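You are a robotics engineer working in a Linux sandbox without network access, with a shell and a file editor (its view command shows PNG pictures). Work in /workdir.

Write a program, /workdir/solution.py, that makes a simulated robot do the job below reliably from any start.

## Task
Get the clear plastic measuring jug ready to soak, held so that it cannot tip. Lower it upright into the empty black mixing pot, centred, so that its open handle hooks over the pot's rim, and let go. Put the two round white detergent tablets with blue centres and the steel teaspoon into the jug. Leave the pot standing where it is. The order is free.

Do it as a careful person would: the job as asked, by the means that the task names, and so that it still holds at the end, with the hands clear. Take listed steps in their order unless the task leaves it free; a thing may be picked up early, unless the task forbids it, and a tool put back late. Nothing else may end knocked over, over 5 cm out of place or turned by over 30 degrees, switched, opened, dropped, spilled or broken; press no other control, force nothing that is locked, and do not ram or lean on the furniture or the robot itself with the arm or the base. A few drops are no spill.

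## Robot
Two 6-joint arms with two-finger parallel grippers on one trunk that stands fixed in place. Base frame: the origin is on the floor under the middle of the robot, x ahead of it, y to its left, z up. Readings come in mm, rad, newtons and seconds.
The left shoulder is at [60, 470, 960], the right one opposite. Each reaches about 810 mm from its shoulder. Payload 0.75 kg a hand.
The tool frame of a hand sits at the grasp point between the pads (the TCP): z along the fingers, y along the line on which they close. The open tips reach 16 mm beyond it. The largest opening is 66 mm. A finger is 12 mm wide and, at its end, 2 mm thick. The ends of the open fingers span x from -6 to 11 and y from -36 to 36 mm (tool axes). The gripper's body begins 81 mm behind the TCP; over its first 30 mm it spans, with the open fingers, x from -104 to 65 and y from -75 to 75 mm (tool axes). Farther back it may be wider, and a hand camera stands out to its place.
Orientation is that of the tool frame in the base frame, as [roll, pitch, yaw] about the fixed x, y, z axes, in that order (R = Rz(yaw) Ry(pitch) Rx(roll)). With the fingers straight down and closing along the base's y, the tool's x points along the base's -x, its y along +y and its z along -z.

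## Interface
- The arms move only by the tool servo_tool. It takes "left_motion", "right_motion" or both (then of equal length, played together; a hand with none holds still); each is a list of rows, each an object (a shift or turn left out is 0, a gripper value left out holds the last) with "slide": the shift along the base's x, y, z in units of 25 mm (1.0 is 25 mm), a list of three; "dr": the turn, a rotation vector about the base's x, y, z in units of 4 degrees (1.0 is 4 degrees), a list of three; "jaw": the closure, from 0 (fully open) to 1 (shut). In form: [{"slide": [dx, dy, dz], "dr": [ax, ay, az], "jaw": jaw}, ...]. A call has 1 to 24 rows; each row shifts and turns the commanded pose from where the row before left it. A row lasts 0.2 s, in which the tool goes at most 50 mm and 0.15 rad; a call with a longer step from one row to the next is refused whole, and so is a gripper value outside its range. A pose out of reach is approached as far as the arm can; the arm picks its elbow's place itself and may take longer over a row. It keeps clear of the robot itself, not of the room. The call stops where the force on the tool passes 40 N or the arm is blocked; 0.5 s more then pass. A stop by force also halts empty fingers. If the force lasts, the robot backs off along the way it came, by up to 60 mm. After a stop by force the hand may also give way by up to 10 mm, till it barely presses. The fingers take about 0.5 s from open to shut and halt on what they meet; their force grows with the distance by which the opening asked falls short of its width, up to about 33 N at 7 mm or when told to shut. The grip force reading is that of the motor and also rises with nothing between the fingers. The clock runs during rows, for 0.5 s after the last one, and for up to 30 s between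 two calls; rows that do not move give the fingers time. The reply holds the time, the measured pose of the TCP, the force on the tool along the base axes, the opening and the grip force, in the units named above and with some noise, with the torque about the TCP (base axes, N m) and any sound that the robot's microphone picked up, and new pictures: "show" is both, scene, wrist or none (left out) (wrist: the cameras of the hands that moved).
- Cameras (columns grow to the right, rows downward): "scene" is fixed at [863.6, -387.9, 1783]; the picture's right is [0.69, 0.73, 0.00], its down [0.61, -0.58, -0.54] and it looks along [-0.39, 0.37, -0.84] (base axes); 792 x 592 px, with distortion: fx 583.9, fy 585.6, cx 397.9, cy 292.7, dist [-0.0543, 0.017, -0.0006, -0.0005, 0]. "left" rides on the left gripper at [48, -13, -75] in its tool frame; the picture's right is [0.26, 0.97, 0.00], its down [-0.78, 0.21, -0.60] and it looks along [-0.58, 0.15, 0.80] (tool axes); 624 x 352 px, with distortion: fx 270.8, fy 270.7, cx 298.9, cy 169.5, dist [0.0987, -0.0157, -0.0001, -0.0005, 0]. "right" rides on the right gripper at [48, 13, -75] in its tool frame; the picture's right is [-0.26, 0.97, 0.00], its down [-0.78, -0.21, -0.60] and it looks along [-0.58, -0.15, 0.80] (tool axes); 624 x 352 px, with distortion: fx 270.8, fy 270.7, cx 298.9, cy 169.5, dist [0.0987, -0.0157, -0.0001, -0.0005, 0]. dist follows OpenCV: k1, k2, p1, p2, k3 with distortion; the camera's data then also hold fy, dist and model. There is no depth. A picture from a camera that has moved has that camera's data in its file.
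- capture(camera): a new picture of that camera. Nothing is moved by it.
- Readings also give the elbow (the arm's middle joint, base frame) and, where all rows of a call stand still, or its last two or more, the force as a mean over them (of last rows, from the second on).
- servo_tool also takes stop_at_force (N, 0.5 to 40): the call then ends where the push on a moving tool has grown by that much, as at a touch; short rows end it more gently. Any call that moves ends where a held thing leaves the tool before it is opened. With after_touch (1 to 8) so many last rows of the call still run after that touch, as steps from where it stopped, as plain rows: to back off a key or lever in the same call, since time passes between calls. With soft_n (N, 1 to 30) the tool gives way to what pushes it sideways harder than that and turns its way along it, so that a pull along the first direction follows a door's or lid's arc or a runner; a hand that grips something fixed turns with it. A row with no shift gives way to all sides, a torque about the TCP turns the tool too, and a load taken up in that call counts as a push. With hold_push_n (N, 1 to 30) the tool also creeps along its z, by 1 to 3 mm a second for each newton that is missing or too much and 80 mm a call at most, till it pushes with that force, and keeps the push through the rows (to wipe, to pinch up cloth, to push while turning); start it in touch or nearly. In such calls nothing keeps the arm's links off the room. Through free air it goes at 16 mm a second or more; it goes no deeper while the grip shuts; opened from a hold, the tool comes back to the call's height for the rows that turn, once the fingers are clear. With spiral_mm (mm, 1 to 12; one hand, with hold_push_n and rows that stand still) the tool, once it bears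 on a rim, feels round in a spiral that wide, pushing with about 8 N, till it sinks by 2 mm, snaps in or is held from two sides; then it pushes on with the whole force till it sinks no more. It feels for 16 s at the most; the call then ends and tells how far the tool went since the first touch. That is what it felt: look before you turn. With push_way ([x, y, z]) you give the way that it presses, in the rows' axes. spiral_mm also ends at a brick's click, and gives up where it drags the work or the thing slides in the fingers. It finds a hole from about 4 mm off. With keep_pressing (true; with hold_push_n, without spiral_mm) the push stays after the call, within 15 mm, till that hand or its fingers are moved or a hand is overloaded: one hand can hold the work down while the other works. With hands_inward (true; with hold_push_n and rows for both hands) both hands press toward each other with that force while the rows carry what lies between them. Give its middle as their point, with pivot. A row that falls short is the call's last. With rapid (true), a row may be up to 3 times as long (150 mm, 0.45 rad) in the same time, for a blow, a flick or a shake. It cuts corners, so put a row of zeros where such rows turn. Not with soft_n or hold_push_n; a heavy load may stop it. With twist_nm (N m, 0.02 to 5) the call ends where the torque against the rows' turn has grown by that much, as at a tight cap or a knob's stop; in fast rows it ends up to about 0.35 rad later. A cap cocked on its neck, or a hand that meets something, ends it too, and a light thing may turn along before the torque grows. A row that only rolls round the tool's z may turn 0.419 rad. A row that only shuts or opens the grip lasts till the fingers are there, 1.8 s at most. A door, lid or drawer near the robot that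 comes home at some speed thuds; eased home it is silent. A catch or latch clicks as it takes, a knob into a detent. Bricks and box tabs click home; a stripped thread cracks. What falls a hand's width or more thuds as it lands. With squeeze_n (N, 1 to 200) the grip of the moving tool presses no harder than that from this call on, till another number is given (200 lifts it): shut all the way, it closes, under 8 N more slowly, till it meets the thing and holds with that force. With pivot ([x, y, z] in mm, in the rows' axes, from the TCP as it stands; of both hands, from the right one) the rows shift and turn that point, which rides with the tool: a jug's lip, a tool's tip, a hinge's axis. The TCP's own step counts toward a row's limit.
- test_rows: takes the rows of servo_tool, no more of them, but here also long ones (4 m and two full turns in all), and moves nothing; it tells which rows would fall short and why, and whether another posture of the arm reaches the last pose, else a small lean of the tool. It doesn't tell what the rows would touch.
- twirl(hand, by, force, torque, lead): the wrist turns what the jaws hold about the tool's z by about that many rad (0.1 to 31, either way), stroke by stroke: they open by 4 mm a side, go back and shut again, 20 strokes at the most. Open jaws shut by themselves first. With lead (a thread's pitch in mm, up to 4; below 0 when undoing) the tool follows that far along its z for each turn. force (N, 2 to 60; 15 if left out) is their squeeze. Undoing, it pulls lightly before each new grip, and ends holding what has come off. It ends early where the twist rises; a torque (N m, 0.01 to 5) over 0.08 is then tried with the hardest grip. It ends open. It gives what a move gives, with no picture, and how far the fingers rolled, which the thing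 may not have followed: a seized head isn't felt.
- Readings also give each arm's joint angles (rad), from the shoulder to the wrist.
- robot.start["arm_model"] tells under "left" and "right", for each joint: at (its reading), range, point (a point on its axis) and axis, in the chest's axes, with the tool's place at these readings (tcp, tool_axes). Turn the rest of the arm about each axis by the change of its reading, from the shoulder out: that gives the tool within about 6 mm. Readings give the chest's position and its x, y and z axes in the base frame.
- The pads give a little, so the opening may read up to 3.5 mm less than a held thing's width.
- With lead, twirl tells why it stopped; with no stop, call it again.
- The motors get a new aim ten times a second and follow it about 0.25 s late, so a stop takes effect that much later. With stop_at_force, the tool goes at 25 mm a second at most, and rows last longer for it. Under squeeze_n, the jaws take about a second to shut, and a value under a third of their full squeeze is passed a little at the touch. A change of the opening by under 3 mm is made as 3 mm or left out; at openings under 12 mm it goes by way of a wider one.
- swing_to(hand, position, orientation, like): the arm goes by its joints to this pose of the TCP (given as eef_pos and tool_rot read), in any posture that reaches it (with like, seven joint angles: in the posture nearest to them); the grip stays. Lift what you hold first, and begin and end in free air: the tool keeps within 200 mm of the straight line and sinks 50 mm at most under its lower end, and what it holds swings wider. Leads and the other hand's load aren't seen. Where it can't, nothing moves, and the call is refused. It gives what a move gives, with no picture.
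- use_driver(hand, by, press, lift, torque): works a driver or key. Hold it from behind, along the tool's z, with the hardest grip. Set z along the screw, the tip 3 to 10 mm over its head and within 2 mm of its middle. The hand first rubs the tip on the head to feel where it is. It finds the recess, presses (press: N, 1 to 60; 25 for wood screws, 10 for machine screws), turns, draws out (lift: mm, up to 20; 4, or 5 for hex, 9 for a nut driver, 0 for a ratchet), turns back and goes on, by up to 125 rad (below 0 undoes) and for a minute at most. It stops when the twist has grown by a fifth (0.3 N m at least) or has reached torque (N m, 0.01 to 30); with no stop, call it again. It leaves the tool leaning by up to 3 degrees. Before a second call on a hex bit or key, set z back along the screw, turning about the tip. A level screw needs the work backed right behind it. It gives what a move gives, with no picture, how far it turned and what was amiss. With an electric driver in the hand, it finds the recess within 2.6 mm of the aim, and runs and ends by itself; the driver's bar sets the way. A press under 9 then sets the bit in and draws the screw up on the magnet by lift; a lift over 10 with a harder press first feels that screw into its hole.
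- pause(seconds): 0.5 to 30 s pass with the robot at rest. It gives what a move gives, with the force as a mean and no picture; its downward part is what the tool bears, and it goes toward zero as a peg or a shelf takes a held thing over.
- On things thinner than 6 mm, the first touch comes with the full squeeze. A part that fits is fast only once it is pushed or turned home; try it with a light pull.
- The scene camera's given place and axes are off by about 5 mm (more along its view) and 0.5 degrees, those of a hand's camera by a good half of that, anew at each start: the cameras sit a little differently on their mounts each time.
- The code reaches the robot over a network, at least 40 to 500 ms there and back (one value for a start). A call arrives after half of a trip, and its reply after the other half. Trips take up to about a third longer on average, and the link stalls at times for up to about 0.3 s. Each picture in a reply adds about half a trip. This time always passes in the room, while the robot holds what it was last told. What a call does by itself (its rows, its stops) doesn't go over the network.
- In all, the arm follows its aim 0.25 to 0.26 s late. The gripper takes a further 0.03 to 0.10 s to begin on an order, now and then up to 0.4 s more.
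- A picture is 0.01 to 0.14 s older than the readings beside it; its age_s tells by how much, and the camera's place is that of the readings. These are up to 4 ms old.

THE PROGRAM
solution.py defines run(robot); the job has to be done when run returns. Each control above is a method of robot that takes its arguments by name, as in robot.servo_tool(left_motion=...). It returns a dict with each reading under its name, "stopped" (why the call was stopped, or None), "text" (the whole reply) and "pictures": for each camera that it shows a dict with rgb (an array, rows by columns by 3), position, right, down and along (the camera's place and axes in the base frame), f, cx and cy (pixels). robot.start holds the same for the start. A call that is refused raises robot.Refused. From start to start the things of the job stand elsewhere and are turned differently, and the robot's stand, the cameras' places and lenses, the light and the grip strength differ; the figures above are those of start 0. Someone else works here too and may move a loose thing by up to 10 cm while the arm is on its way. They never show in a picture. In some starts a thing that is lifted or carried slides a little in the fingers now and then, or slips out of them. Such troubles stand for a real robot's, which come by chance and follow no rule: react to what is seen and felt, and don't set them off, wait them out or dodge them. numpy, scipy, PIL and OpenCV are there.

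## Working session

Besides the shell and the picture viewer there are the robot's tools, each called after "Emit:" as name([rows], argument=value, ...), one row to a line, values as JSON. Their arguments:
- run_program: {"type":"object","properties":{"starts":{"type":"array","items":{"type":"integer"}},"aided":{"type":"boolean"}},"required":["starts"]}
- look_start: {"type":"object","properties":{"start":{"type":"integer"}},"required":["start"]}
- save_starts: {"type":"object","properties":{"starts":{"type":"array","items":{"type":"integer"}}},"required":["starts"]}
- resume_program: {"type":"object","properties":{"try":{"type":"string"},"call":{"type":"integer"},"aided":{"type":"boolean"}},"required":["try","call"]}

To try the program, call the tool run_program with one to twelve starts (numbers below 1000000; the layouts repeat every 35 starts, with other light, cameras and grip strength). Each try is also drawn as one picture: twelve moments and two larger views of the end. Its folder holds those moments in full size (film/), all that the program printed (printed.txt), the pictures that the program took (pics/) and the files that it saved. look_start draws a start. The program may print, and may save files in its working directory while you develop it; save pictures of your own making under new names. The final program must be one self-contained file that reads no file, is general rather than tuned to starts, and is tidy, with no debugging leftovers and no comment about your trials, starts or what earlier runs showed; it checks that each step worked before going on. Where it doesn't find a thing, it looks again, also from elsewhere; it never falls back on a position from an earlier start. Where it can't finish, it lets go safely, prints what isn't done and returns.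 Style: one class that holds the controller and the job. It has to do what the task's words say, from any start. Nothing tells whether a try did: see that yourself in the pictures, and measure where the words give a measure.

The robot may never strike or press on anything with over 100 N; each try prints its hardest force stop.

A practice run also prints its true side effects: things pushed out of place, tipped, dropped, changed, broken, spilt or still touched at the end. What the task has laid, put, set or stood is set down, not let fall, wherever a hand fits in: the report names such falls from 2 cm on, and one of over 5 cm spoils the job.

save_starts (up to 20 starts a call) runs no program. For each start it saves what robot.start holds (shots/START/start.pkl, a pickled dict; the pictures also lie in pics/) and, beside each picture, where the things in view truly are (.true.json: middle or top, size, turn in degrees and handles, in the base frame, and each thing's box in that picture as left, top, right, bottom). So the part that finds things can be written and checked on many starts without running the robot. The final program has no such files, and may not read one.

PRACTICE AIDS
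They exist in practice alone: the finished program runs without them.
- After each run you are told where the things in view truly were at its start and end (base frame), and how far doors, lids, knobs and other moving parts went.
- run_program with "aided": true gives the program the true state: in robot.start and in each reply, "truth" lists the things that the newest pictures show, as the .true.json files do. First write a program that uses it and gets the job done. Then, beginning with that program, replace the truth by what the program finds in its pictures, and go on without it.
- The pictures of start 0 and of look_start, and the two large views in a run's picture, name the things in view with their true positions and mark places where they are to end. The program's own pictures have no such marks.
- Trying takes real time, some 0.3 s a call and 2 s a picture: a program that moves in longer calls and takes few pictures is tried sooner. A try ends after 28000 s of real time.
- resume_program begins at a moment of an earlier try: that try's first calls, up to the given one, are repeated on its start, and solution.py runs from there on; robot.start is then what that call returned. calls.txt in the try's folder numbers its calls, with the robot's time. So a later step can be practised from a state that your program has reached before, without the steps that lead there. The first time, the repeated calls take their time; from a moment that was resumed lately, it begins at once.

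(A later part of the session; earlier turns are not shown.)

```bash
cd /workdir; cat src/e_job.py
```

```text
# ---------------------------------------------------------------- controller and job

SEAT = (21.0, 33.0)      # lowest and highest that the jug's base comes to rest above the pot's
OFF_CENTRE = 4.0         # with the jug this far toward its handle, its spout has as much room
OVER_RIM = POT_HEIGHT + 27
ROUNDS = 14


class SoakJob:
    """A step that fails raises RuntimeError; the job then makes things safe, looks and tries anew."""

    def __init__(self, robot):
        self.robot = robot
        self.reading = robot.start
        self.things = []
        self.seat = None                     # the jug's pose in the pot's frame, once it is there
        self.pot_afar = None                 # the pot's pose as the scene camera sees it
        self.lowerings = 0                   # how often the jug has been taken to the pot
        self.visits = []                     # places to which a hand has gone for a thing
        self.tried = []                      # tool poses of the grasps that have been tried
        self.left_to_do = {'tablet': 2, 'spoon': 1}
        self.arms = [self.make_arm(side) for side in ('left', 'right')]
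        self.scene_eye = np.array(robot.start['pictures']['scene']['position'], float)

    # ------------------------------------------------------------ moving

    def make_arm(self, side):
        start = self.robot.start
        shoulder = (np.array(start['chest position'])
                    + np.array(start['arm_model'][side]['point'][1]) @ np.array(start['chest axes']))
        arm = SimpleNamespace(side=side, shoulder=shoulder, held=None, grip=None, taken_at=None,
                              pot=None, home=shift(shoulder + [240, 0, 200]) @ attitude(0, 0, 0))
        arm.aim, arm.lag, arm.drag = self.tool(arm), SAG, np.zeros(6)
        arm.camera = self.camera_mount(arm, start['pictures'][side])
        return arm

    def other(self, arm):
        return self.arms[arm is self.arms[0]]

    def tool(self, arm):
        roll, pitch, yaw = self.reading[arm.side + '_tool_rot']
        return (shift(self.reading[arm.side + '_eef_pos'])
                @ turn(Z, yaw) @ turn(Y, pitch) @ turn(X, roll))

    def opening(self, arm):
        return self.reading[arm.side + '_width']

    def joints(self, arm):
        return to_joints(arm.shoulder, self.tool(arm))

    def send(self, arm, rows, **options):
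        """Plays the rows. Tells why they were stopped, if they were."""
        for first in range(0, len(rows), 24):
            self.reading = self.robot.servo_tool(
                **{arm.side + '_motion': rows[first:first + 24]}, **options)
            if self.reading['stopped']:
                arm.aim, arm.lag = self.tool(arm), SAG
                return self.reading['stopped']
        return None

    def set_fingers(self, arm, opening, squeeze=200):
        stopped = self.send(arm, [{'jaw': 1 - opening / 66}, {}], squeeze_n=squeeze)
        if stopped:
            raise RuntimeError(stopped)

    def rows_along(self, arm, path):
        """Rows through joint angles, aimed beyond them by what the joints are known to trail."""
        before, rows = self.joints(arm), []
        for q in path:
            arm.drag = np.clip(arm.drag + (q - before) / 0.003, -1, 1)
            before, angles = q, q + arm.lag + FRICTION * arm.drag
            angles[2] = max(angles[2], 0.12)
            aim = to_frames(arm.shoulder, angles)[1]
            d = difference(aim, arm.aim)
            count = int(max(norm(d[:3]) / 48, norm(d[3:]) / 0.145)) + 1
            rows += [{'slide': (d[:3] / 25 / count).tolist(),
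                      'dr': (d[3:] / (4 * DEG) / count).tolist()}] * count
            arm.aim = aim
        return rows

    def follow(self, arm, path, learn=0.7):
        """Runs through joint angles. It goes on after a stop that a straight arm accounts for."""
        for _ in range(6):
            stopped = self.send(arm, self.rows_along(arm, path))
            if not stopped or 'force' not in stopped or self.joints(arm)[2] > STRAIGHT:
                break
            path = path[norm(path - self.joints(arm)).argmin():]
        if stopped or 'leant on' in self.reading['text']:
            raise RuntimeError(stopped or f'the {arm.side} arm touches something')
        arm.lag = np.clip(arm.lag + learn * (path[-1] - self.joints(arm)), -0.07, 0.07)

    def paced(self, arm, path, pace):
        """The same path of joint angles, in steps of at most `pace` mm, with gentle ends."""
        poses = to_frames(arm.shoulder, path)[1]
        steps = np.array([difference(b, a) for a, b in zip(poses, poses[1:])])
        lengths = [norm(steps[:, :3]), 300 * norm(steps[:, 3:]), 120 * norm(np.diff(path, axis=0))]
        way = np.r_[0, np.cumsum(np.max(lengths, 0) + 1e-6)]
        count = int(way[-1] / pace) + 3
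        speed = np.minimum(np.minimum(np.arange(count) + 0.7, count - 0.3 - np.arange(count)), 2.7)
        at = np.cumsum(speed) / speed.sum() * way[-1]
        return np.stack([np.interp(at, way, angles) for angles in path.T], -1)

    def go_through(self, arm, poses, pace):
        if slack(arm.shoulder, poses[-1]) < -0.04:
            raise RuntimeError('a pose is out of reach')
        path = to_joints(arm.shoulder, np.array([self.tool(arm), *poses]))
        self.follow(arm, self.paced(arm, path, pace))

    def glide(self, arm, goal, pace, within):
        """Moves the tool straight to the goal, and corrects until it is within so many mm."""
        start, lag = self.tool(arm), arm.lag
        steps = np.linspace(0, 1, 9)[1:, None] * difference(goal, start)
        self.go_through(arm, nudged(start, steps), pace)
        misses = []
        while True:
            d = difference(goal, self.tool(arm))
            misses.append(max(norm(d[:3]), 120 * norm(d[3:])))
            if misses[-1] < within or len(misses) > 6:
                return
            if len(misses) > 2 and min(misses[-2:]) > max(0.85 * misses[-3], 3.5):
                arm.lag = lag                # something bears the hand: do not press on
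                return self.ease(arm)
            self.follow(arm, [to_joints(arm.shoulder, goal)])

    def ease(self, arm):
        """Stops pressing, and stays."""
        self.follow(arm, [self.joints(arm)], learn=0)

    def feel_down(self, arm, goal, highest, lowest, firm):
        """Lowers the tool to where it is borne, between two heights reckoned from the goal.

        It counts as borne once it stays `firm` mm above its aim.
        """
        height = place(self.tool(arm) - goal)[2]
        while height > lowest - firm:
            height -= 2
            step = shift(height * Z) @ goal
            self.follow(arm, [to_joints(arm.shoulder, step)], learn=0.3 * (height > highest))
            if place(self.tool(arm) - step)[2] > firm + shortfall(highest, height + firm):
                break
        self.ease(arm)

    def rise(self, arm, by):
        lifts = shift(np.linspace(0, by, 7)[1:, None] * Z)
        self.go_through(arm, pulled_in(arm.shoulder, lifts @ self.tool(arm), self.tool(arm)), 14)

    def travel(self, arm, goal):
        """Takes the hand to the goal, rising as far as it must to keep clear of everything."""
        start, points = self.tool(arm), self.body(arm)
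        routes = []
        for level in np.arange(BENCH, BENCH + 400, 30):
            raised = [pulled_in(arm.shoulder, shift(shortfall(place(T)[2], level) * Z) @ T, T)
                      for T in (start, goal)]
            q = to_joints(arm.shoulder, np.array([start, *raised, goal]))
            q[1:3] = np.clip(q[1:3], LOWEST + 0.03, HIGHEST - 0.03)
            path = np.concatenate([np.linspace(a, b, 16) for a, b in zip(q, q[1:])])
            poses = to_frames(arm.shoulder, path)[1]
            gaps = self.clearance(arm, poses, points)
            wanted = np.minimum(np.minimum(gaps[0] - 1 + norm(place(poses - start)) / 4,
                                           gaps[-1] - 1 + norm(place(poses - goal)) / 4), 45)
            routes.append((min((gaps - wanted).min(), 0), -level, path))
            if routes[-1][0] == 0:
                break
        path = max(routes, key=lambda route: route[:2])[2]
        self.follow(arm, self.paced(arm, path, 24 if arm.held else 36))

    def away(self, arm):
        return norm(place(self.tool(arm) - arm.home)) > 40

    def park(self, arm):
        if self.away(arm):
            self.travel(arm, arm.home)

    # ------------------------------------------------------------ room to move

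    def thing(self, name):
        return next((thing for thing in self.things if thing.name == name), None)

    def body(self, arm):
        """Points on the hand and on what it holds, in tool axes."""
        held = [apply(arm.grip, BODIES[arm.held.name])] if arm.held else []
        return np.concatenate([hand_points(self.opening(arm)), *held])

    def arm_gap(self, arm, T, points):
        """Distance of points from an arm whose tool is at T."""
        wrist, body, tip = apply(T, [[0, 0, -HAND], [-20, 0, -110], TIP])
        return np.minimum.reduce([rod_gap(points, elbow_at(arm.shoulder, T), wrist) - LIMB,
                                  rod_gap(points, wrist, tip) - LIMB, norm(points - body) - 110])

    def gap(self, arm, points, but=()):
        """For each set of points, its least distance from the things and from the other arm."""
        gaps = [self.arm_gap(self.other(arm), self.tool(self.other(arm)), points)]
        for thing in self.things:
            if not any(thing is t for t in (arm.held, *but)):
                gaps += [drum_gap(points, apply(thing.pose, x * X), radius, height)
                         for x, radius, height in DRUMS[thing.name]]
        return np.min([gap.min(-1) for gap in gaps], 0)

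    def clearance(self, arm, poses, points, but=(), bench=BENCH):
        """For each tool pose, the room round the forearm and round points given in tool axes."""
        forearm = np.linspace(elbow_at(arm.shoulder, poses), apply(poses, -HAND * Z), 9, axis=-2)
        points = apply(poses, points)
        return np.minimum.reduce([self.gap(arm, points, but), self.gap(arm, forearm) - LIMB,
                                  points[..., 2].min(-1) - bench])

    def effort(self, arm, poses, start):
        """A measure of how far the joints turn between two poses."""
        return norm(to_joints(arm.shoulder, poses) - to_joints(arm.shoulder, start))

    # ------------------------------------------------------------ seeing

    def camera_mount(self, arm, picture):
        """The camera's pose in tool axes, corrected by where it sees the fingertips."""
        view, T = find_edges(make_view(picture)), self.tool(arm)
        fingers, quality = track([view], finger_outline(self.opening(arm)), T, [2.5] * 3 + [0.004] * 3)
        camera = shift(view.eye - (place(fingers - T) if quality > 0.55 else 0))
        camera[:3, :3] = view.axes
        return inverse(T) @ camera

    def look(self, viewer=None):
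        """A view from an arm's camera, or from the scene camera, with the robot masked out."""
        name = viewer.side if viewer else 'scene'
        view = make_view(self.robot.capture(camera=name)['pictures'][name])
        for arm in self.arms:
            T = self.tool(arm)
            if arm is viewer:
                view.eye = place(T @ arm.camera)
            else:
                around = grid([-35, 35], [-35, 35], [-35, 35])
                wrist = apply(T, around - HAND * Z)
                hide(view, np.r_[elbow_at(arm.shoulder, T) + around, wrist])
                hide(view, np.r_[apply(T, grid([-35, 55], [-75, 75], [-75])), wrist])
                hide(view, apply(T, HOUSING))
            for part in finger_parts(self.opening(arm)):
                hide(view, apply(T, part))
        return find_edges(view)

    def viewpoints(self, arm, target, distance, aim):
        """Tool poses from which the hand's camera sees the target, with their sights and costs."""
        azimuth, tilt, roll = grid(range(-75, 76, 15), range(-24, 73, 8), range(-150, 181, 30)).T * DEG
        R = attitude(heading(target - arm.shoulder) + azimuth, tilt, roll)
        sights = apply(R, arm.camera[:3, :3] @ unit(np.array(aim, float)))
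        poses = shift(target - distance * sights - apply(R, place(arm.camera))) @ R
        keep = (slack(arm.shoulder, poses) > 0.1) & (sights[:, 2] < -0.1)
        room = self.clearance(arm, poses[keep], self.body(arm)[::3])
        keep[keep] = room > 20
        if not keep.any():
            raise RuntimeError('the hand cannot look there')
        costs = shortfall(room[room > 20], 60) ** 2 / 10 + strain(arm.shoulder, poses[keep]) / 2
        return poses[keep], sights[keep], costs

    def go_and_look(self, arm, target, distance, like, seen=(), steep=40):
        """Looks down at the target from a pose that is much like the given one."""
        poses, sights, costs = self.viewpoints(arm, target, distance, (0, -0.12, 1))
        lines = target - sights[:, None] * np.linspace(40, distance, 8)[:, None]
        costs += (shortfall(self.gap(arm, lines, seen), 30) + steep * (1 + sights[:, 2])
                  + 15 * self.effort(arm, poses, like))
        self.set_fingers(arm, 66)
        self.travel(arm, poses[costs.argmin()])
        return self.look(arm)

    def refind(self, view, thing, prior, off, askew):
        """The thing's pose in a view, if it is about `off` mm from where it was expected."""
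        spread = [off, off, min(off, 7), askew, askew, (askew + 0.02) * (thing.name in HANDLED)]
        T, quality = track([view], thing.outline, prior, spread)
        return T if quality > CLEAR[thing.name] - 0.05 and looks_like(view, thing.name, T) else None

    def bench_views(self):
        """Views of the bench: first the scene camera's, then the hands' from several places."""
        for arm in self.arms:
            self.park(arm)
        yield self.look()
        for x, inward in ((560, 330), (420, 430), (680, 250), (520, 120)):
            for arm in self.arms:
                target = np.array([x, arm.shoulder[1] - inward * np.sign(arm.shoulder[1]), BENCH])
                yield self.go_and_look(arm, target, 400, arm.home, self.things)
                self.park(arm)

    def count(self, name):
        return sum(thing.name == name for thing in self.things)

    def note(self, name, things, most=1):
        """Adds the found things that are not known yet, up to so many of the kind."""
        for thing in things:
            apart = {name: 34, 'pot': 75 * (name != 'jug')}
            if self.count(name) < most and all(
                    norm(place(thing.pose - known.pose)[:2]) >= apart.get(known.name, 0)
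                    for known in self.things):
                self.things.append(thing)

    def survey(self, needed):
        """Finds everything anew, and keeps looking while one of the needed things is missing."""
        self.things, self.seat = [], None
        for arm in self.arms:
            arm.pot = None
< truncated lines 298-441 >
..., 151, 10) * DEG * (self.seat is None)
        handle = apply(shift(place(pot.pose - jug.pose)) @ jug.pose @ turn(Z, spins), 95 * X)
        turning = 6 * np.abs(spins)
        for thing in self.things:            # the handle must not bar the way to the small things
            if thing.name in self.left_to_do:
                turning += shortfall(norm(handle - place(thing.pose)), 135)
        options = []
        for arm in arms:
            grasps, costs = self.grasp_costs(arm, jug)
            over = (shift(place(pot.pose) + OVER_RIM * Z) @ turn(Z, spins)[:, None]
                    @ shift(-place(jug.pose)) @ jug.pose @ grasps)
            effort = self.effort(arm, over, jug.pose @ grasps)
            costs = (costs + turning[:, None] + 4 * effort + 1000 * (effort > 4)
                     + strain(arm.shoulder, over, shift(-POT_HEIGHT * Z) @ over)
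                     + 300 * shortfall(slack(arm.shoulder, shift(20 * Z) @ over), 0.15)
                     + 120 * shortfall(-grasps[:, 2, 2], 0.8) ** 1.5)
            options += [(costs[i, j], arm, grasps[j], spins[i], over[i, j]) for i, j in
                        zip(*np.unravel_index(np.argsort(costs, None)[:150], costs.shape))]
        for cost, arm, grasp, spin, over in sorted(options, key=lambda option: option[0]):
            path = self.carry_path(arm, jug.pose, inverse(grasp), over @ inverse(grasp), spin)
            points = np.r_[hand_points(4), apply(inverse(grasp), BODIES['jug'])]
            if cost < 1000 and (self.seat is not None or (
                    slack(arm.shoulder, path).min() > 0
                    and np.abs(np.diff(to_joints(arm.shoulder, path), axis=0)).max() < 1
                    and self.clearance(arm, path[9:], points, [jug]).min() > 8)):
                return arm, grasp, spin, over
        raise RuntimeError('no hand can take the jug to the pot')

    def post_watcher(self, watcher, pot, carrier_poses):
        """Sets the free hand where its camera sees the pot from the side, out of the way."""
        target, carrier = place(pot.pose) + 165 * Z, self.other(watcher)
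        poses, sights, costs = self.viewpoints(watcher, target, 310, Z)
        points = apply(poses, self.body(watcher)[::3])
        lines = target - sights[:, None] * np.linspace(60, 310, 6)[:, None]
        for T in carrier_poses:
            costs += shortfall(self.arm_gap(carrier, T, points).min(-1), 70) ** 2 / 20
            costs += shortfall(self.arm_gap(carrier, T, lines).min(-1), 40) / 2
        to_scene = unit(self.scene_eye - target)
        scene_line = target + to_scene * np.linspace(0, 400, 9)[:, None]
        costs += [shortfall(self.arm_gap(watcher, T, scene_line).min(), 90) / 2 for T in poses]
        costs += (100 * np.abs(sights[:, 2] + 0.42) + 30 * (sights @ to_scene) ** 2
                  + 8 * self.effort(watcher, poses, watcher.home)
                  + 40 * np.abs(apply(poses, watcher.camera[:3, 0]) - place(poses))[:, 2])
        self.set_fingers(watcher, 66)
        self.travel(watcher, poses[costs.argmin()])

    def jug_from_pot(self, cameras, expected, off):
        """The held jug's pose in the pot's frame. A camera's error drops out, as it sees both."""
        views = []
        for camera in cameras:
            view = self.look(camera.arm)
            pot = self.refind(view, self.thing('pot'), camera.pot, off,
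                              0.003 + 0.003 * off * bool(camera.arm))
            if pot is not None:
                camera.pot, to_pot = pot, inverse(pot)
                view.eye, view.axes = apply(to_pot, view.eye), to_pot[:3, :3] @ view.axes
                views.append(view)
        if not views:
            raise RuntimeError('the pot is not where it was')
        near, wide = (track(views, jug_outside(place(expected)[2]), expected,
                            [s, s, s, 0.005 * s, 0.005 * s, 0.06]) for s in (off, 16))
        pose, quality = near if near[1] > wide[1] - 0.04 else wide
        if quality < CLEAR['jug'] - 0.11:
            raise RuntimeError('the jug is not seen over the pot')
        return pose

    def lower_jug(self, arm, pot, stages):
        """Centres the jug at each of these heights in turn, then lowers it until the pot bears it."""
        cameras = [SimpleNamespace(arm=viewer, pot=self.pot_afar) for viewer in (None, self.other(arm))]
        expected, off = inverse(pot.pose) @ self.tool(arm) @ arm.grip, 15
        for _ in range(14):
            self.check_grip(arm)
            seen = self.jug_from_pot(cameras, expected, off)
            held = self.tool(arm) @ arm.grip
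            centred = turn(Z, heading(seen[:3, 0])) @ shift([OFF_CENTRE, 0, place(seen)[2]])
            error = difference(centred, seen)
            if norm(error[:2]) < 4.5 and norm(error[3:]) < 2.5 * DEG:
                stages = stages[1:]
            error[2] = (stages[0] if stages else SEAT[1] + 4) - place(seen)[2]
            goal = nudged(held, error) @ inverse(arm.grip)
            self.glide(arm, goal, 7, 2)
            if not stages:
                return self.feel_down(arm, goal, -3, SEAT[0] - SEAT[1] - 2, 2.5)
            expected, off = nudged(seen, difference(self.tool(arm) @ arm.grip, held)), 4
        raise RuntimeError('the jug could not be centred')

    def seat_jug(self):
        """Takes the jug by its rim and stands it in the pot, or sets it straight there."""
        jug, pot = self.thing('jug'), self.thing('pot')
        arm, grasp, _, _ = self.plan_carry(self.arms, jug, pot)
        self.size_up(arm, jug, grasp)
        arm, grasp, spin, over = self.plan_carry([arm], jug, pot)
        self.close_in(arm, jug, grasp, 75, 30)
        self.glide(arm, jug.pose @ grasp, 6, 2)
        self.grip(arm, jug, inverse(jug.pose) @ self.tool(arm))
        self.lowerings += 1
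        stages = [72, SEAT[1] + 11]
        if self.seat is None:
            self.go_through(arm, self.carry_path(arm, jug.pose, arm.grip, over @ arm.grip, spin), 16)
            stages = [OVER_RIM, POT_HEIGHT + 9, 108] + stages
        else:
            self.rise(arm, 20)
        jug.pose = self.tool(arm) @ arm.grip
        self.post_watcher(self.other(arm), pot, [over, shift(-POT_HEIGHT * Z) @ over])
        self.lower_jug(arm, pot, stages)
        jug.pose = self.tool(arm) @ arm.grip
        self.let_go(arm)
        self.rise(arm, 50)

    def seated(self):
        """Whether the jug is home in the pot. It is set straight once or twice if it leans."""
        return (self.seat is not None and place(self.seat)[2] < SEAT[1] + 7
                and lean(self.seat) < (4.5 + 1.5 * self.lowerings) * DEG)

    # ------------------------------------------------------------ the tablets and the spoon

    def plan_release(self, arm, name, grip):
        """Cost, entry pose and release pose that take a held thing as deep as the hand fits."""
        held, mouth = apply(grip, BODIES[name]), apply(self.thing('jug').pose, JUG_HEIGHT * Z)
        azimuth, tilt, roll = grid(range(-45, 46, 15), range(0, 86, 6), range(-160, 181, 20)).T * DEG
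        R = attitude(heading(mouth - arm.shoulder) + azimuth, tilt, roll)
        R = shift(-apply(R, held.mean(0))) @ R
        R = R[(norm(apply(R, held)[..., :2]).max(-1) < 50)
              & (slack(arm.shoulder, shift(mouth - 15 * Z) @ R) > 0)]
        if not len(R):
            return np.inf, None, None
        poses = (shift(grid(*[range(-16, 17, 8)] * 2, [0]))[:, None] @ R).reshape(-1, 4, 4)
        hand = hand_points(48 if name == 'tablet' else 20)
        points = apply(poses, np.r_[held, hand]).astype(np.float32)
        height = (mouth_floor(points) - points[..., 2]).max(-1)
        lowest = points[:, :len(held), 2].min(-1) + height
        over_mouth = norm(points[:, :len(held), :2]).max(-1) < 42
        release = shift(mouth + (height[:, None] - JUG_HEIGHT) * Z) @ poses
        entry = shift(shortfall(lowest, JUG_HEIGHT + 28)[:, None] * Z) @ release
        costs = (lowest + strain(arm.shoulder, release, entry)
                 + 1000 * ~(over_mouth | (lowest < JUG_HEIGHT - 45))
                 + 6 * self.effort(arm, release, arm.home))
        return min(zip(costs, entry, release), key=lambda option: option[0])

    def plan_loading(self, arms, thing):
        """The arm and the grasp with which a thing goes into the jug most easily."""
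        options = []
        for arm in arms:
            grasps, costs = self.grasp_costs(arm, thing)
            if thing.name == 'spoon':
                costs += 120 * grasps[:, 2, 1] ** 2 - 50 * np.abs(grasps[:, 0, 2])
                kinds = 2 * (grasps[:, 0, 2] > 0) + (grasps[:, 0, 0] > 0)
            else:
                costs += 40 * (1 + grasps[:, 2, 2])
                kinds = np.zeros(len(grasps))
            for kind in set(kinds):
                best = np.where(kinds == kind, costs, np.inf).argmin()
                release = self.plan_release(arm, thing.name, inverse(grasps[best]))
                options.append((costs[best] + release[0], arm, grasps[best]))
        cost, arm, grasp = min(options, key=lambda option: option[0], default=(np.inf, None, None))
        if cost > 1000:
            raise RuntimeError(f'no hand can take the {thing.name} to the jug')
        return arm, grasp

    def pick_up(self, arm, thing, grasp):
        self.size_up(arm, thing, grasp)
        arm, grasp = self.plan_loading([arm], thing)
        self.close_in(arm, thing, grasp, 60, 26)
        goal = thing.pose @ grasp
        if thing.name == 'spoon':
            self.glide(arm, goal @ shift(-10 * Z), 5, 2)
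            self.feel_down(arm, goal, 5, -10, 6)
            if abs(grasp[2, 1]) > 0.1:       # the lower finger leaves the bench as the fingers close
                self.set_fingers(arm, 13)
                self.feel_down(arm, goal, 5, -10, 6)
        else:
            self.glide(arm, goal, 6, 2.5)
        self.grip(arm, thing, grasp)
        self.rise(arm, 35)
        self.check_grip(arm)

    def refind_stack(self, view, off, askew):
        """The pose in a view of the pot that holds the jug, from their rims, and its quality."""
        rims = np.r_[ring(78.4, POT_HEIGHT, 60), ring(71.2, POT_HEIGHT, 30),
                     loop(apply(self.seat, OUTLINES['jug'][:56, :3]))]
        return track([view], rims, self.thing('pot').pose, [off, off, off, askew, askew, 0])

    def look_into_jug(self, arm):
        """Notes where this arm has to take things, and checks that the jug still sits as it did."""
        jug, pot = self.thing('jug'), self.thing('pot')
        view = self.go_and_look(arm, apply(jug.pose, JUG_HEIGHT * Z), 200, self.tool(arm),
                                [jug, pot], steep=300)
        arm.pot, quality = self.refind_stack(view, 12, 0.03)
        if quality < CLEAR['pot']:
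            raise RuntimeError('the pot with the jug is not where it was')
        self.realign(pot, arm.pot)

    def look_at_load(self, arm):
        """Sees how the thing lies in the fingers. Gives the view, with the thing masked out."""
        view, thing = self.look(arm), arm.held
        T, quality = track([view], thing.outline, self.tool(arm) @ arm.grip, [3, 3, 3, 0.1, 0.1, 0.1])
        if quality > CLEAR[thing.name] - 0.1:
            arm.grip = inverse(self.tool(arm)) @ T
        hide(view, apply(self.tool(arm) @ arm.grip, BODIES[thing.name]))
        return find_edges(view)

    def put_in_jug(self, arm):
        thing, jug, pot = arm.held, self.thing('jug'), self.thing('pot')
        self.look_at_load(arm)
        self.realign(pot, arm.pot)
        mouth = apply(jug.pose, JUG_HEIGHT * Z)
        cost, entry, release = self.plan_release(arm, thing.name, arm.grip)
        if cost > 1000:
            raise RuntimeError(f'the {thing.name} lies badly in the fingers')
        self.travel(arm, entry)
        self.check_grip(arm)
        T, quality = self.refind_stack(self.look_at_load(arm), 5, 0.015)
        if quality < CLEAR['pot']:
            afar = self.refind(self.look(), pot, self.pot_afar, 4, 0.003)
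            if afar is None or norm(place(afar - self.pot_afar)) > 7:
                raise RuntimeError('the pot is not where it was')
        if quality > 0.3:
            self.realign(pot, T)
        error = shift(apply(jug.pose, JUG_HEIGHT * Z) - mouth)
        self.glide(arm, error @ entry, 8, 3)
        self.glide(arm, error @ release, 8, 3)
        self.check_grip(arm)
        self.let_go(arm)
        self.things = [other for other in self.things if other is not thing]
        self.left_to_do[thing.name] -= 1
        self.rise(arm, shortfall(apply(release, TIP)[2], mouth[2] + 30))

    def load_jug(self):
        """Puts what is known to lie on the bench into the jug. False if nothing could be tried."""
        def tries(thing):
            return sum(norm(visit - place(thing.pose)) < 30 for visit in self.visits)

        tried_any = False
        loose = [thing for thing in self.things if thing.name in self.left_to_do and tries(thing) < 5]
        for thing in sorted(loose, key=lambda t: (tries(t) // 2, t.name == 'spoon', place(t.pose)[0])):
            arm, grasp = self.attempt(self.plan_loading, self.arms, thing) or (None, None)
            if arm:
                tried_any = True
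                self.park(self.other(arm))
                if arm.pot is None:
                    self.look_into_jug(arm)
                self.pick_up(arm, thing, grasp)
                self.put_in_jug(arm)
                self.look_into_jug(arm)
        return tried_any

    # ------------------------------------------------------------ the whole job

    def next_steps(self):
        """Looks over the bench and does what can be done. Tells whether to go on or to end."""
        self.survey({})
        if not (self.thing('pot') and self.thing('jug')):
            raise RuntimeError('the pot or the jug is not seen')
        if not self.seated():
            self.seat_jug()
            return 'go on'
        for name in self.left_to_do:
            self.left_to_do[name] = max(self.left_to_do[name], self.count(name))
        if self.load_jug():
            return 'go on'
        if any(self.count(name) < left for name, left in self.left_to_do.items()):
            self.survey(self.left_to_do)
            if self.seated() and self.load_jug():
                return 'go on'
        return 'end'

    def run(self):
        for _ in range(ROUNDS):
            outcome = self.attempt(self.next_steps)
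            if outcome is None:
                self.make_safe()
            elif outcome == 'end':
                break
        for arm in self.arms:
            self.attempt(self.park, arm)
        undone = [] if self.seated() else ['the jug is not seen standing upright in the pot']
        undone += [f'{left} {name}(s) not put into the jug' for name, left in self.left_to_do.items() if left]
        print('Not done: ' + '; '.join(undone) if undone else
              'Done: the jug stands in the pot, with both tablets and the teaspoon in it.')


def run(robot):
    SoakJob(robot).run()
```

```bash
cd /workdir; sed -n 290,445p src/e_job.py
```

```text
                    for known in self.things):
                self.things.append(thing)

    def survey(self, needed):
        """Finds everything anew, and keeps looking while one of the needed things is missing."""
        self.things, self.seat = [], None
        for arm in self.arms:
            arm.pot = None
        for view in self.bench_views():
            self.note('pot', search(view, 'pot'))
            pot = self.thing('pot')
            if pot and not self.thing('jug'):
                beside = [jug for jug in search(view, 'jug') if norm(place(jug.pose - pot.pose)) > 100]
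                inside = search_pot(view, pot.pose) if self.lowerings else []
                self.note('jug', clearest_first(beside + inside))
                jug = self.thing('jug')
                if jug and jug.outline is not OUTLINES['jug']:
                    self.seat = inverse(pot.pose) @ jug.pose
            if pot:
                self.pot_afar = pot.pose
                hide(view, apply(pot.pose, np.r_[60 * circle(12), 77 * circle(12) + POT_HEIGHT * Z]))
            self.note('tablet', search(view, 'tablet'), 2)
            self.note('spoon', search(view, 'spoon'))
            if all(self.count(name) >= n for name, n in {'pot': 1, 'jug': 1, **needed}.items()):
                return

    # ------------------------------------------------------------ taking and letting go

    def grasp_costs(self, arm, thing):
        """The grasps of a thing that the arm can reach, with a cost for each."""
        grasps = GRASPS[thing.name]
        poses = thing.pose @ grasps
        costs = strain(arm.shoulder, poses, poses @ shift(-60 * Z))
        grasps, poses, costs = grasps[costs < 1000], poses[costs < 1000], costs[costs < 1000]
        hand = hand_points(OPENING[thing.name])
        gap = np.minimum.reduce([
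            self.clearance(arm, poses, hand, [thing], bench=0),
            *(self.clearance(arm, poses @ shift(-back * Z), hand_points(66), [thing], bench=0) + 2
              for back in (25, 45, 70)),
            apply(grasps, hand[hand[:, 2] < -50])[..., 2].min(-1) + 4])
        if thing.name == 'jug':
            gap = np.minimum(gap, rod_gap(apply(grasps, hand), HANDLE[0], HANDLE[6]).min(-1) - 6)
        costs += shortfall(gap, 18) ** 2 / 3 + 25 * shortfall(gap, 10) + 1000 * (gap < 3)
        for T in self.tried:
            costs += 15 * (norm(place(poses - T)) < 30) * (self.effort(arm, poses, T) < 0.3)
        return grasps, costs + 2 * self.effort(arm, poses, self.tool(arm))

    def size_up(self, arm, thing, grasp):
        """Takes a first look at a thing from the hand that is to grasp it."""
        self.visits.append(place(thing.pose))
        middle = apply(thing.pose, BODIES[thing.name]).mean(0)
        around = [thing, self.thing('pot')] if self.seat is not None and thing.name == 'jug' else [thing]
        view = self.go_and_look(arm, middle, 300 if thing.name == 'jug' else 220,
                                thing.pose @ grasp, around)
        self.follow_up(view, thing, 14, 0.04)

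    def follow_up(self, view, thing, off, askew):
        T = self.refind(view, thing, thing.pose, off, askew)
        if T is None:
            raise RuntimeError(f'the {thing.name} is not where it was')
        self.realign(thing, T)

    def realign(self, thing, T):
        """Takes T as the thing's pose. All else shifts with it, as the error is the viewer's."""
        top = DRUMS[thing.name][0][2] * Z
        error = shift(apply(T, top) - apply(thing.pose, top))
        for other in self.things:
            other.pose = T if other is thing else error @ other.pose
        if thing.name == 'pot' and self.seat is not None:
            self.thing('jug').pose = T @ self.seat

    def close_in(self, arm, thing, grasp, far, near):
        """Brings the open fingers to within `near` mm of the grasp, looking again as they come."""
        self.tried.append(thing.pose @ grasp)
        self.travel(arm, thing.pose @ grasp @ shift(-far * Z))
        self.follow_up(self.look(arm), thing, 7, 0.025)
        for _ in range(3):
            before = thing.pose @ grasp
            self.glide(arm, before @ shift(-near * Z), 12, 2.5)
            self.follow_up(self.look(arm), thing, 3, 0.012)
            if norm(apply(thing.pose @ grasp, TIP) - apply(before, TIP)) < 5:
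                break
        self.set_fingers(arm, OPENING[thing.name])

    def holds(self, arm):
        low, high = HELD_OPENING[arm.held.name]
        return low < self.opening(arm) < high

    def check_grip(self, arm):
        if not self.holds(arm):
            raise RuntimeError(f'the {arm.held.name} is not in the fingers')

    def grip(self, arm, thing, grasp):
        self.set_fingers(arm, 0, 18 if thing.name == 'tablet' else 200)
        arm.held, arm.grip, arm.taken_at = thing, inverse(grasp), self.tool(arm)
        self.check_grip(arm)

    def let_go(self, arm):
        self.set_fingers(arm, min(self.opening(arm) + (8 if self.opening(arm) > 20 else 15), 66))
        arm.held = None

    def put_back(self, arm):
        """Sets what the hand holds down where it was taken."""
        above = shift(14 * Z) @ arm.taken_at
        if norm(place(self.tool(arm) - arm.taken_at)[:2]) > 30:
            if arm.held.name == 'jug':
                start, spin = self.tool(arm) @ arm.grip, difference(above, self.tool(arm))[5]
                self.go_through(arm, self.carry_path(arm, start, arm.grip, above @ arm.grip, spin), 16)
            else:
                self.rise(arm, 20 + 2 * shortfall(self.clearance(arm, self.tool(arm), self.body(arm)), 10))
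                self.travel(arm, pulled_in(arm.shoulder, shift(20 * Z) @ above, above))
        self.glide(arm, above, 8, 4)
        self.feel_down(arm, arm.taken_at, 10, -2, 4)
        self.let_go(arm)

    def make_safe(self):
        """Empties the hands and draws them back."""
        for arm in sorted(self.arms, key=lambda arm: arm.held is not None):
            for _ in range(3):
                if arm.held and self.holds(arm):
                    self.attempt(self.put_back, arm)
            if arm.held or self.opening(arm) < 10:
                self.attempt(self.let_go, arm)
            if self.away(arm):
                self.attempt(self.rise, arm, 70)
                self.attempt(self.park, arm)

    def attempt(self, step, *arguments):
        """Runs a step. Gives its result, or None if it failed."""
        try:
            return step(*arguments)
        except (RuntimeError, self.robot.Refused) as trouble:
            print('Trouble:', trouble)
            return None

    # ------------------------------------------------------------ the jug

    def carry_path(self, arm, start, grip, end, spin):
        """Tool poses that take the upright jug over the pot's height from one pose to another."""
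        a, b = place(start), place(end)
        level = max(a[2], b[2], min(a[2], b[2]) + 30)
        corners = [a, [*a[:2], level], [*b[:2], level], b]
        if a[2] > b[2]:
            corners[1][2] = corners[2][2] = max(level, b[2] + OVER_RIM - 10)
        points = np.concatenate([np.linspace(p, q, 10) for p, q in zip(corners, corners[1:])])
        spins = np.r_[np.zeros(10), np.linspace(0, spin, 10), np.full(10, spin)]
        poses = shift(points) @ turn(Z, spins) @ shift(-a) @ start
        return pulled_in(arm.shoulder, poses @ inverse(grip), *poses[[0, -1]] @ inverse(grip))

    def plan_carry(self, arms, jug, pot):
        """The arm, the grasp and the turn with which the jug goes into the pot most easily."""
        spins = np.arange(-150, 151, 10) * DEG * (self.seat is None)
        handle = apply(shift(place(pot.pose - jug.pose)) @ jug.pose @ turn(Z, spins), 95 * X)
        turning = 6 * np.abs(spins)
        for thing in self.things:            # the handle must not bar the way to the small things
            if thing.name in self.left_to_do:
```

```bash
cd /workdir; cat src/a_geometry.py src/b_shapes.py src/d_arm.py
```

```text
"""Stands the measuring jug in the mixing pot, then puts the tablets and the teaspoon into it.

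Things are found by laying outlines of their shapes over the edges in the pictures. The scene
camera tells roughly where they are; every grasp and release is then steered by a hand's camera,
so that errors in the arm's readings cancel. Lengths are in mm, angles in rad, poses 4 x 4.
"""
import itertools
from types import SimpleNamespace

import cv2
import numpy as np
from scipy.spatial.transform import Rotation

X, Y, Z = np.eye(3)
DEG = np.pi / 180
BENCH = 860.0                                # nominal height of the bench top
WORKSPACE = ((250, 830), (-500, 500))        # x and y that the hands can serve


# ---------------------------------------------------------------- geometry

def norm(v):
    return np.linalg.norm(v, axis=-1)


def unit(v):
    return v / (norm(v)[..., None] + 1e-9)


def dot(a, b):
    return np.sum(a * b, axis=-1, keepdims=True)


def grid(*axes):
    return np.array(list(itertools.product(*axes)), float)


def heading(v):
    return np.arctan2(v[..., 1], v[..., 0])


def shift(p):
    p = np.asarray(p, float)
    T = np.tile(np.eye(4), p.shape[:-1] + (1, 1))
    T[..., :3, 3] = p
    return T


def turn(axis, angle=1.0):
    v = np.asarray(angle, float)[..., None] * axis
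    T = shift(0 * v)
    T[..., :3, :3] = Rotation.from_rotvec(v.reshape(-1, 3)).as_matrix().reshape(v.shape + (3,))
    return T


def place(T):
    return T[..., :3, 3]


def apply(T, points):
    return np.asarray(points, float) @ np.swapaxes(T[..., :3, :3], -1, -2) + (
        place(T)[..., None, :] if np.ndim(points) > 1 else place(T))


def nudged(T, d):
    """T shifted by d[:3] and turned about its own origin by d[3:], both in base axes."""
    return shift(place(T) + d[..., :3]) @ turn(d[..., 3:]) @ shift(-place(T)) @ T


def difference(A, B):
    """The nudge that takes B to A."""
    return np.r_[place(A) - place(B), Rotation.from_matrix(A[:3, :3] @ B[:3, :3].T).as_rotvec()]


def levelled(T):
    return shift(place(T)) @ turn(Z, heading(T[:3, 0]))


def lean(T):
    return np.arccos(np.clip(T[..., 2, 2], -1, 1))


inverse = np.linalg.inv


# ---------------------------------------------------------------- shapes
# An outline is a table of rows: point, direction, two half axes of the section round the point
# (zero for a sharp edge), the way that it faces (zero if seen from all sides) and a weight.

def edge(points, weight=1.0):
    points = np.asarray(points, float)
    return np.c_[points, unit(np.gradient(points, axis=0)), np.zeros((len(points), 9)),
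                 np.full(len(points), weight)]


def circle(count):
    a = (np.arange(count) + 0.5) * 2 * np.pi / count
    return np.c_[np.cos(a), np.sin(a), 0 * a]


def loop(points, weight=1.0):
    return edge(np.r_[points[-1:], points, points[:1]], weight)[1:-1]


def ring(radius, height, count, weight=1.0, solid=False):
    rows = loop(circle(count) * radius + height * Z, weight)
    rows[:, 12:15] = circle(count) * solid
    return rows


def tube(points, wide, thick):
    """Both flanks of a rod whose middle line lies in the x-z plane."""
    rows = edge(points)
    rows[:, 6:9] = np.reshape(wide, (-1, 1)) * Y
    rows[:, 9:12] = np.reshape(thick, (-1, 1)) * np.cross(rows[:, 3:6], Y)
    other = rows.copy()
    other[:, 3:6] *= -1
    return np.r_[rows, other]


def cone(low, high, count):
    """Flanks of a cone between two pairs of radius and height."""
    radius, height = np.linspace(low, high, count).T
    return tube(np.outer(height, Z), radius, radius)


def jug_body(spout):
    """The jug stands on its origin, with the spout toward -x and the handle toward +x."""
    off = np.abs(heading(-circle(56)))[:, None]
    bulge = spout * np.clip(1 - (np.hypot(off, 0.08) - 0.08) / 0.66, 0, 1) ** 2.3
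    return np.r_[ring(58.9 + bulge, JUG_HEIGHT, 56), ring(48.6, 1, 32),
                 cone((50.4, 8), (57.4, 112), 10)]


def spoon_middle(x):
    """The middle line of the spoon, whose bowl lies toward +x."""
    z = np.interp(x, [-70, -52, -38, -15, 10, 24, 30], [4.3, 1.5, 2.6, 8, 11.8, 11, 8])
    return np.stack([x, 0 * x, z], -1)


def spoon_outline():
    c = circle(30)
    bowl = loop(np.c_[47.4 + 21.8 * c[:, 0], 14.5 * c[:, 1] * (1 - 0.09 * c[:, 0]), [8.2] * 30])
    x = np.linspace(-67, 19, 18)
    return np.r_[bowl[c[:, 0] > -0.98], edge([[-70, y, 4.3] for y in (-2, 0, 2)]),
                 tube(spoon_middle(x), np.interp(x, [-66, -45, -15, 10], [5, 4.4, 2.5, 1.4]), 1)]


def finger_outline(opening):
    along = np.linspace(0.06, 0.7, 10)[:, None]
    front, back = np.array([8, 0, 16.2]), np.array([-1.4, 0, 16.2])
    lines = [(front + 3.1 * Y) * (1 - along) + along * [19.7, 26, -40],
             back * (1 - along) + along * [-21.9, 5.7, -40],
             front + (back - front) * np.linspace(0.2, 0.8, 6)[:, None]]
    return np.concatenate([edge((line + opening / 2 * Y) * [1, side, 1])
                           for line in lines for side in (-1, 1)])


JUG_HEIGHT, POT_HEIGHT = 145.0, 135.0
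HANDLE = np.array([[x, 0, 132] for x in (63, 68, 74, 79)]
                  + [[84, 0, 131], [90.5, 0, 127], [94.4, 0, 120]]
                  + [[95, 0, z] for z in np.linspace(113, 37, 8)])
HANDLED = ('jug', 'spoon')                   # the things whose turn can be seen
ROUND_JUG = jug_body(0)
PLAIN_TABLET = np.r_[ring(19.4, 15, 32), ring(19, 2, 32, 0.6, solid=True),
                     cone((19.5, 5), (19.5, 11), 3)]
OUTLINES = {
    'jug': np.r_[jug_body(11.8), tube(HANDLE, 10.4, 4.8)],
    'pot': np.r_[ring(78.4, POT_HEIGHT, 40), ring(71.2, POT_HEIGHT, 40),
                 ring(60.6, 0, 36, solid=True), cone((61.8, 10), (74.5, 115), 10)],
    'tablet': np.r_[PLAIN_TABLET, ring(8.2, 16.6, 24)],
    'spoon': spoon_outline(),
}


def jug_outside(height):
    """What shows of the jug's outline when its base is at this height in the pot."""
    jug = OUTLINES['jug']
    return jug[(jug[:, 2] + height > POT_HEIGHT + 4) | (jug[:, 0] > 80)]


# ---------------------------------------------------------------- arm and hand

UPPER_ARM, FOREARM, HAND = 305.9, 300.0, 199.7
LIMB = 48.0                                  # half the thickness of the forearm
REACH = 572.0                                # how far the wrist goes from the shoulder with ease
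STRAIGHT = 0.85                              # with the elbow bent less, friction reads as a high force
LOWEST = np.array([-2.0, -1.5, 0.24, -2.6, 0.3, -3.0])
HIGHEST = np.array([2.0, 1.38, 2.7, 2.6, 2.16, 3.0])
SAG = np.array([0, -10, -10, 0, 6, 0]) / 1000        # how far the joints trail their aim at rest
FRICTION = np.array([2, 16, 7, 4, 5, 3]) / 1000      # and how much more when they move
TIP = np.array([3.3, 0, 16])                 # midway between the fingertips, in tool axes
RAIL = grid([-38, 0, 38], range(-75, 76, 25), [-81, -105])      # the two bars of the gripper's body
HOUSING = grid([-104, -82, -60], [-28, 0, 28], [-81, -120])


def attitude(azimuth, tilt, roll):
    """Fingers tilted from straight down toward the azimuth; at no roll the camera is beneath."""
    return turn(Z, azimuth) @ turn(Y, -np.asarray(tilt)) @ np.diag([-1.0, 1, -1, 1]) @ turn(Z, roll)


def to_joints(shoulder, T):
    """Swing, lift of the upper arm, bend of the elbow and the three angles of the wrist."""
    wrist = apply(T, -HAND * Z) - shoulder
    d = np.clip(norm(wrist), 50, UPPER_ARM + FOREARM - 1e-3)
    lift = (np.arctan2(norm(wrist[..., :2]), wrist[..., 2])
            - np.arccos((UPPER_ARM ** 2 + d * d - FOREARM ** 2) / (2 * UPPER_ARM * d)))
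    bend = np.arccos((d * d - UPPER_ARM ** 2 - FOREARM ** 2) / (2 * UPPER_ARM * FOREARM))
    M = turn(Y, -lift - bend) @ turn(Z, -heading(wrist)) @ T
    return np.stack([heading(wrist), lift, bend, heading(M[..., 2]), lean(M),
                     np.arctan2(M[..., 2, 1], -M[..., 2, 0])], -1)


def to_frames(shoulder, q):
    """Poses of the elbow and of the tool."""
    elbow = shift(shoulder) @ turn(Z, q[..., 0]) @ turn(Y, q[..., 1]) @ shift(UPPER_ARM * Z)
    wrist = elbow @ turn(Y, q[..., 2]) @ shift(FOREARM * Z)
    return elbow, wrist @ turn(Z, q[..., 3]) @ turn(Y, q[..., 4]) @ turn(Z, q[..., 5]) @ shift(HAND * Z)


def elbow_at(shoulder, T):
    return place(to_frames(shoulder, to_joints(shoulder, T))[0])


def slack(shoulder, T):
    """How far the joints are from their limits at T; below zero if it cannot be reached."""
    q = to_joints(shoulder, T)
    return np.minimum(q - LOWEST, HIGHEST - q).min(-1)


def pulled_in(shoulder, T, *like):
    """T, drawn level toward the shoulder till it is in easy reach, or in as easy as `like` is."""
    reach = max([REACH] + [norm(apply(other, -HAND * Z) - shoulder) + 3 for other in like])
    wrist = apply(T, -HAND * Z) - shoulder
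    level = wrist * [1, 1, 0]
    excess = norm(level) - np.sqrt(np.maximum(min(reach, 600) ** 2 - wrist[..., 2] ** 2, 1e4))
    return shift(-unit(level) * np.maximum(excess, 0)[..., None]) @ T


def finger_parts(opening):
    """Corners of the convex parts of both fingers, in tool axes."""
    blade = [[8, 0, 16], [-2, 0, 16], [8, 3, 16], [20, 26, -40], [-21, 5, -40], [-21, 26, -40],
             [-27, 6, -58], [22, 32, -56]]
    root = [[31, 4, -48], [27, 27, -50], [33, 4, -62], [28, 30, -62], [0, 6, -62], [0, 6, -48]]
    return [(part + opening / 2 * Y) * [1, side, 1] for part in (blade, root) for side in (-1, 1)]


def hand_points(opening):
    """Points spread over the fingers, the gripper's body and the camera, in tool axes."""
    z = np.linspace(16, -74, 13)
    x_low, x_high, y_low, y_high = (np.interp(-z, [-16, 40, 55], ends) for ends in (
        [-1.4, -22, -33], [8, 20, 33], [0, 5.7, 5], [3, 26, 32]))
    fingers = [np.c_[x, side * (y + opening / 2), z]
               for x in (x_low, x_high) for y in (y_low, y_high) for side in (-1, 1)]
    return np.concatenate([*fingers, RAIL, HOUSING, grid([45, 65], [-32, 0, 32], [-66, -95]),
                           *(44 * circle(8) - back * Z for back in (130, 165, HAND))])


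def rod_gap(points, a, b):
    """Distance of points from the line between a and b."""
    share = np.clip(dot(points - a, b - a) / dot(b - a, b - a), 0, 1)
    return norm(points - a - share * (b - a))


def drum_gap(points, foot, radius, height):
    """Distance of points from an upright drum; below zero inside it."""
    out, over = norm(points[..., :2] - foot[:2]) - radius, points[..., 2] - foot[2] - height
    return np.hypot(np.maximum(out, 0), np.maximum(over, 0)) + np.minimum(np.maximum(out, over), 0)


DRUMS = {                                    # x, radius and height of drums that hold each thing
    'pot': [(0, 79, POT_HEIGHT)],
    'jug': [(0, 60, JUG_HEIGHT), (-50, 22, JUG_HEIGHT), (82, 20, 138)],
    'tablet': [(0, 20, 17)],
    'spoon': [(55, 16, 11), (38, 15, 11), (10, 6, 13), (-15, 6, 10), (-40, 6, 6), (-63, 7, 6)],
}
BODIES = {                                   # points that stand for each thing when it is held
    'jug': np.r_[50 * circle(12), 56 * circle(8) + 90 * Z, HANDLE[::2] + 5 * X],
    'tablet': np.r_[20 * circle(8), 20 * circle(8) + 16 * Z],
    'spoon': np.r_[spoon_middle(np.linspace(-70, 70, 11)), [[47, 15, 8], [47, -15, 8]]],
}
OPENING = {'jug': 40.0, 'tablet': 64.0, 'spoon': 26.0}       # of the fingers as they come down
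HELD_OPENING = {'jug': (1.0, 12), 'tablet': (12, 44), 'spoon': (0.5, 16)}


def rim_grasps():
    """Tool poses, in the jug's frame, that pinch its wall with the camera on top."""
    angle, side, tilt = grid([a for a in range(0, 360, 6) if abs(a - 180) > 38], [-1, 1],
                             range(24, 58, 3)).T
    tilt, depth = tilt * DEG, 13.0
    ahead = np.minimum(0.375 * (depth + 4.7 * np.sin(tilt)) * np.tan(tilt + 20 * DEG), 19)
    tip = np.stack([-ahead ** 2 / 232, side * ahead, 0 * ahead - depth], -1)
    return (turn(Z, angle * DEG) @ shift([58.5, 0, JUG_HEIGHT]) @ turn(Y, 3.8 * DEG) @ shift(tip)
            @ attitude(side * np.pi / 2, tilt, np.pi) @ shift(-TIP))


def tablet_grasps():
    azimuth, tilt, roll = grid(range(0, 360, 10), range(0, 56, 3), [0, 180]).T * DEG
    return shift(6 * Z) @ attitude(azimuth, tilt, roll) @ shift(-TIP)


def spoon_grasps():
    """Tool poses that pinch the spoon's neck by its edges, with the fingertips on the bench."""
    cant, azimuth, tilt, roll = grid(range(-45, 46, 3), [0, 180], range(0, 46, 5), [0, 180]).T * DEG
    R = turn(X, cant) @ attitude(azimuth, tilt, roll)
    neck = spoon_middle(np.where(azimuth == 0, -12 + 20 * np.abs(cant), 6))
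    lowest = apply(R, grid([-4.7, 4.7], [-6, 6], [0]))[..., 2].min(-1)
    bite = (neck[:, 2] + lowest) / -R[:, 2, 2]
    return shift(neck) @ R @ shift(bite[:, None] * Z - TIP)


def mouth_floor(points, margin=11):
    """The lowest height that points may take when they are lowered into or beside the jug."""
    r = norm(points[..., :2]) + margin
    return np.where(r < 57, np.maximum(36, (r - 48) * JUG_HEIGHT / 9),
                    np.where(r < 103 + 2 * margin, JUG_HEIGHT + margin, 20))


def shortfall(value, wanted):
    return np.maximum(wanted - value, 0)


def strain(shoulder, *poses):
    """The cost of taking all these poses; 1000 or more if one is out of reach."""
    q = np.array([to_joints(shoulder, T) for T in poses])
    room, bend = np.minimum(q - LOWEST, HIGHEST - q).min((0, -1)), q[..., 2].min(0)
    return (300 * shortfall(room, 0.35) ** 2 + 1000 * (room < 0.02)
            + 300 * shortfall(bend, STRAIGHT) ** 2 + 500 * shortfall(bend, 0.58))


GRASPS = {'jug': rim_grasps(), 'tablet': tablet_grasps(), 'spoon': spoon_grasps()}
```

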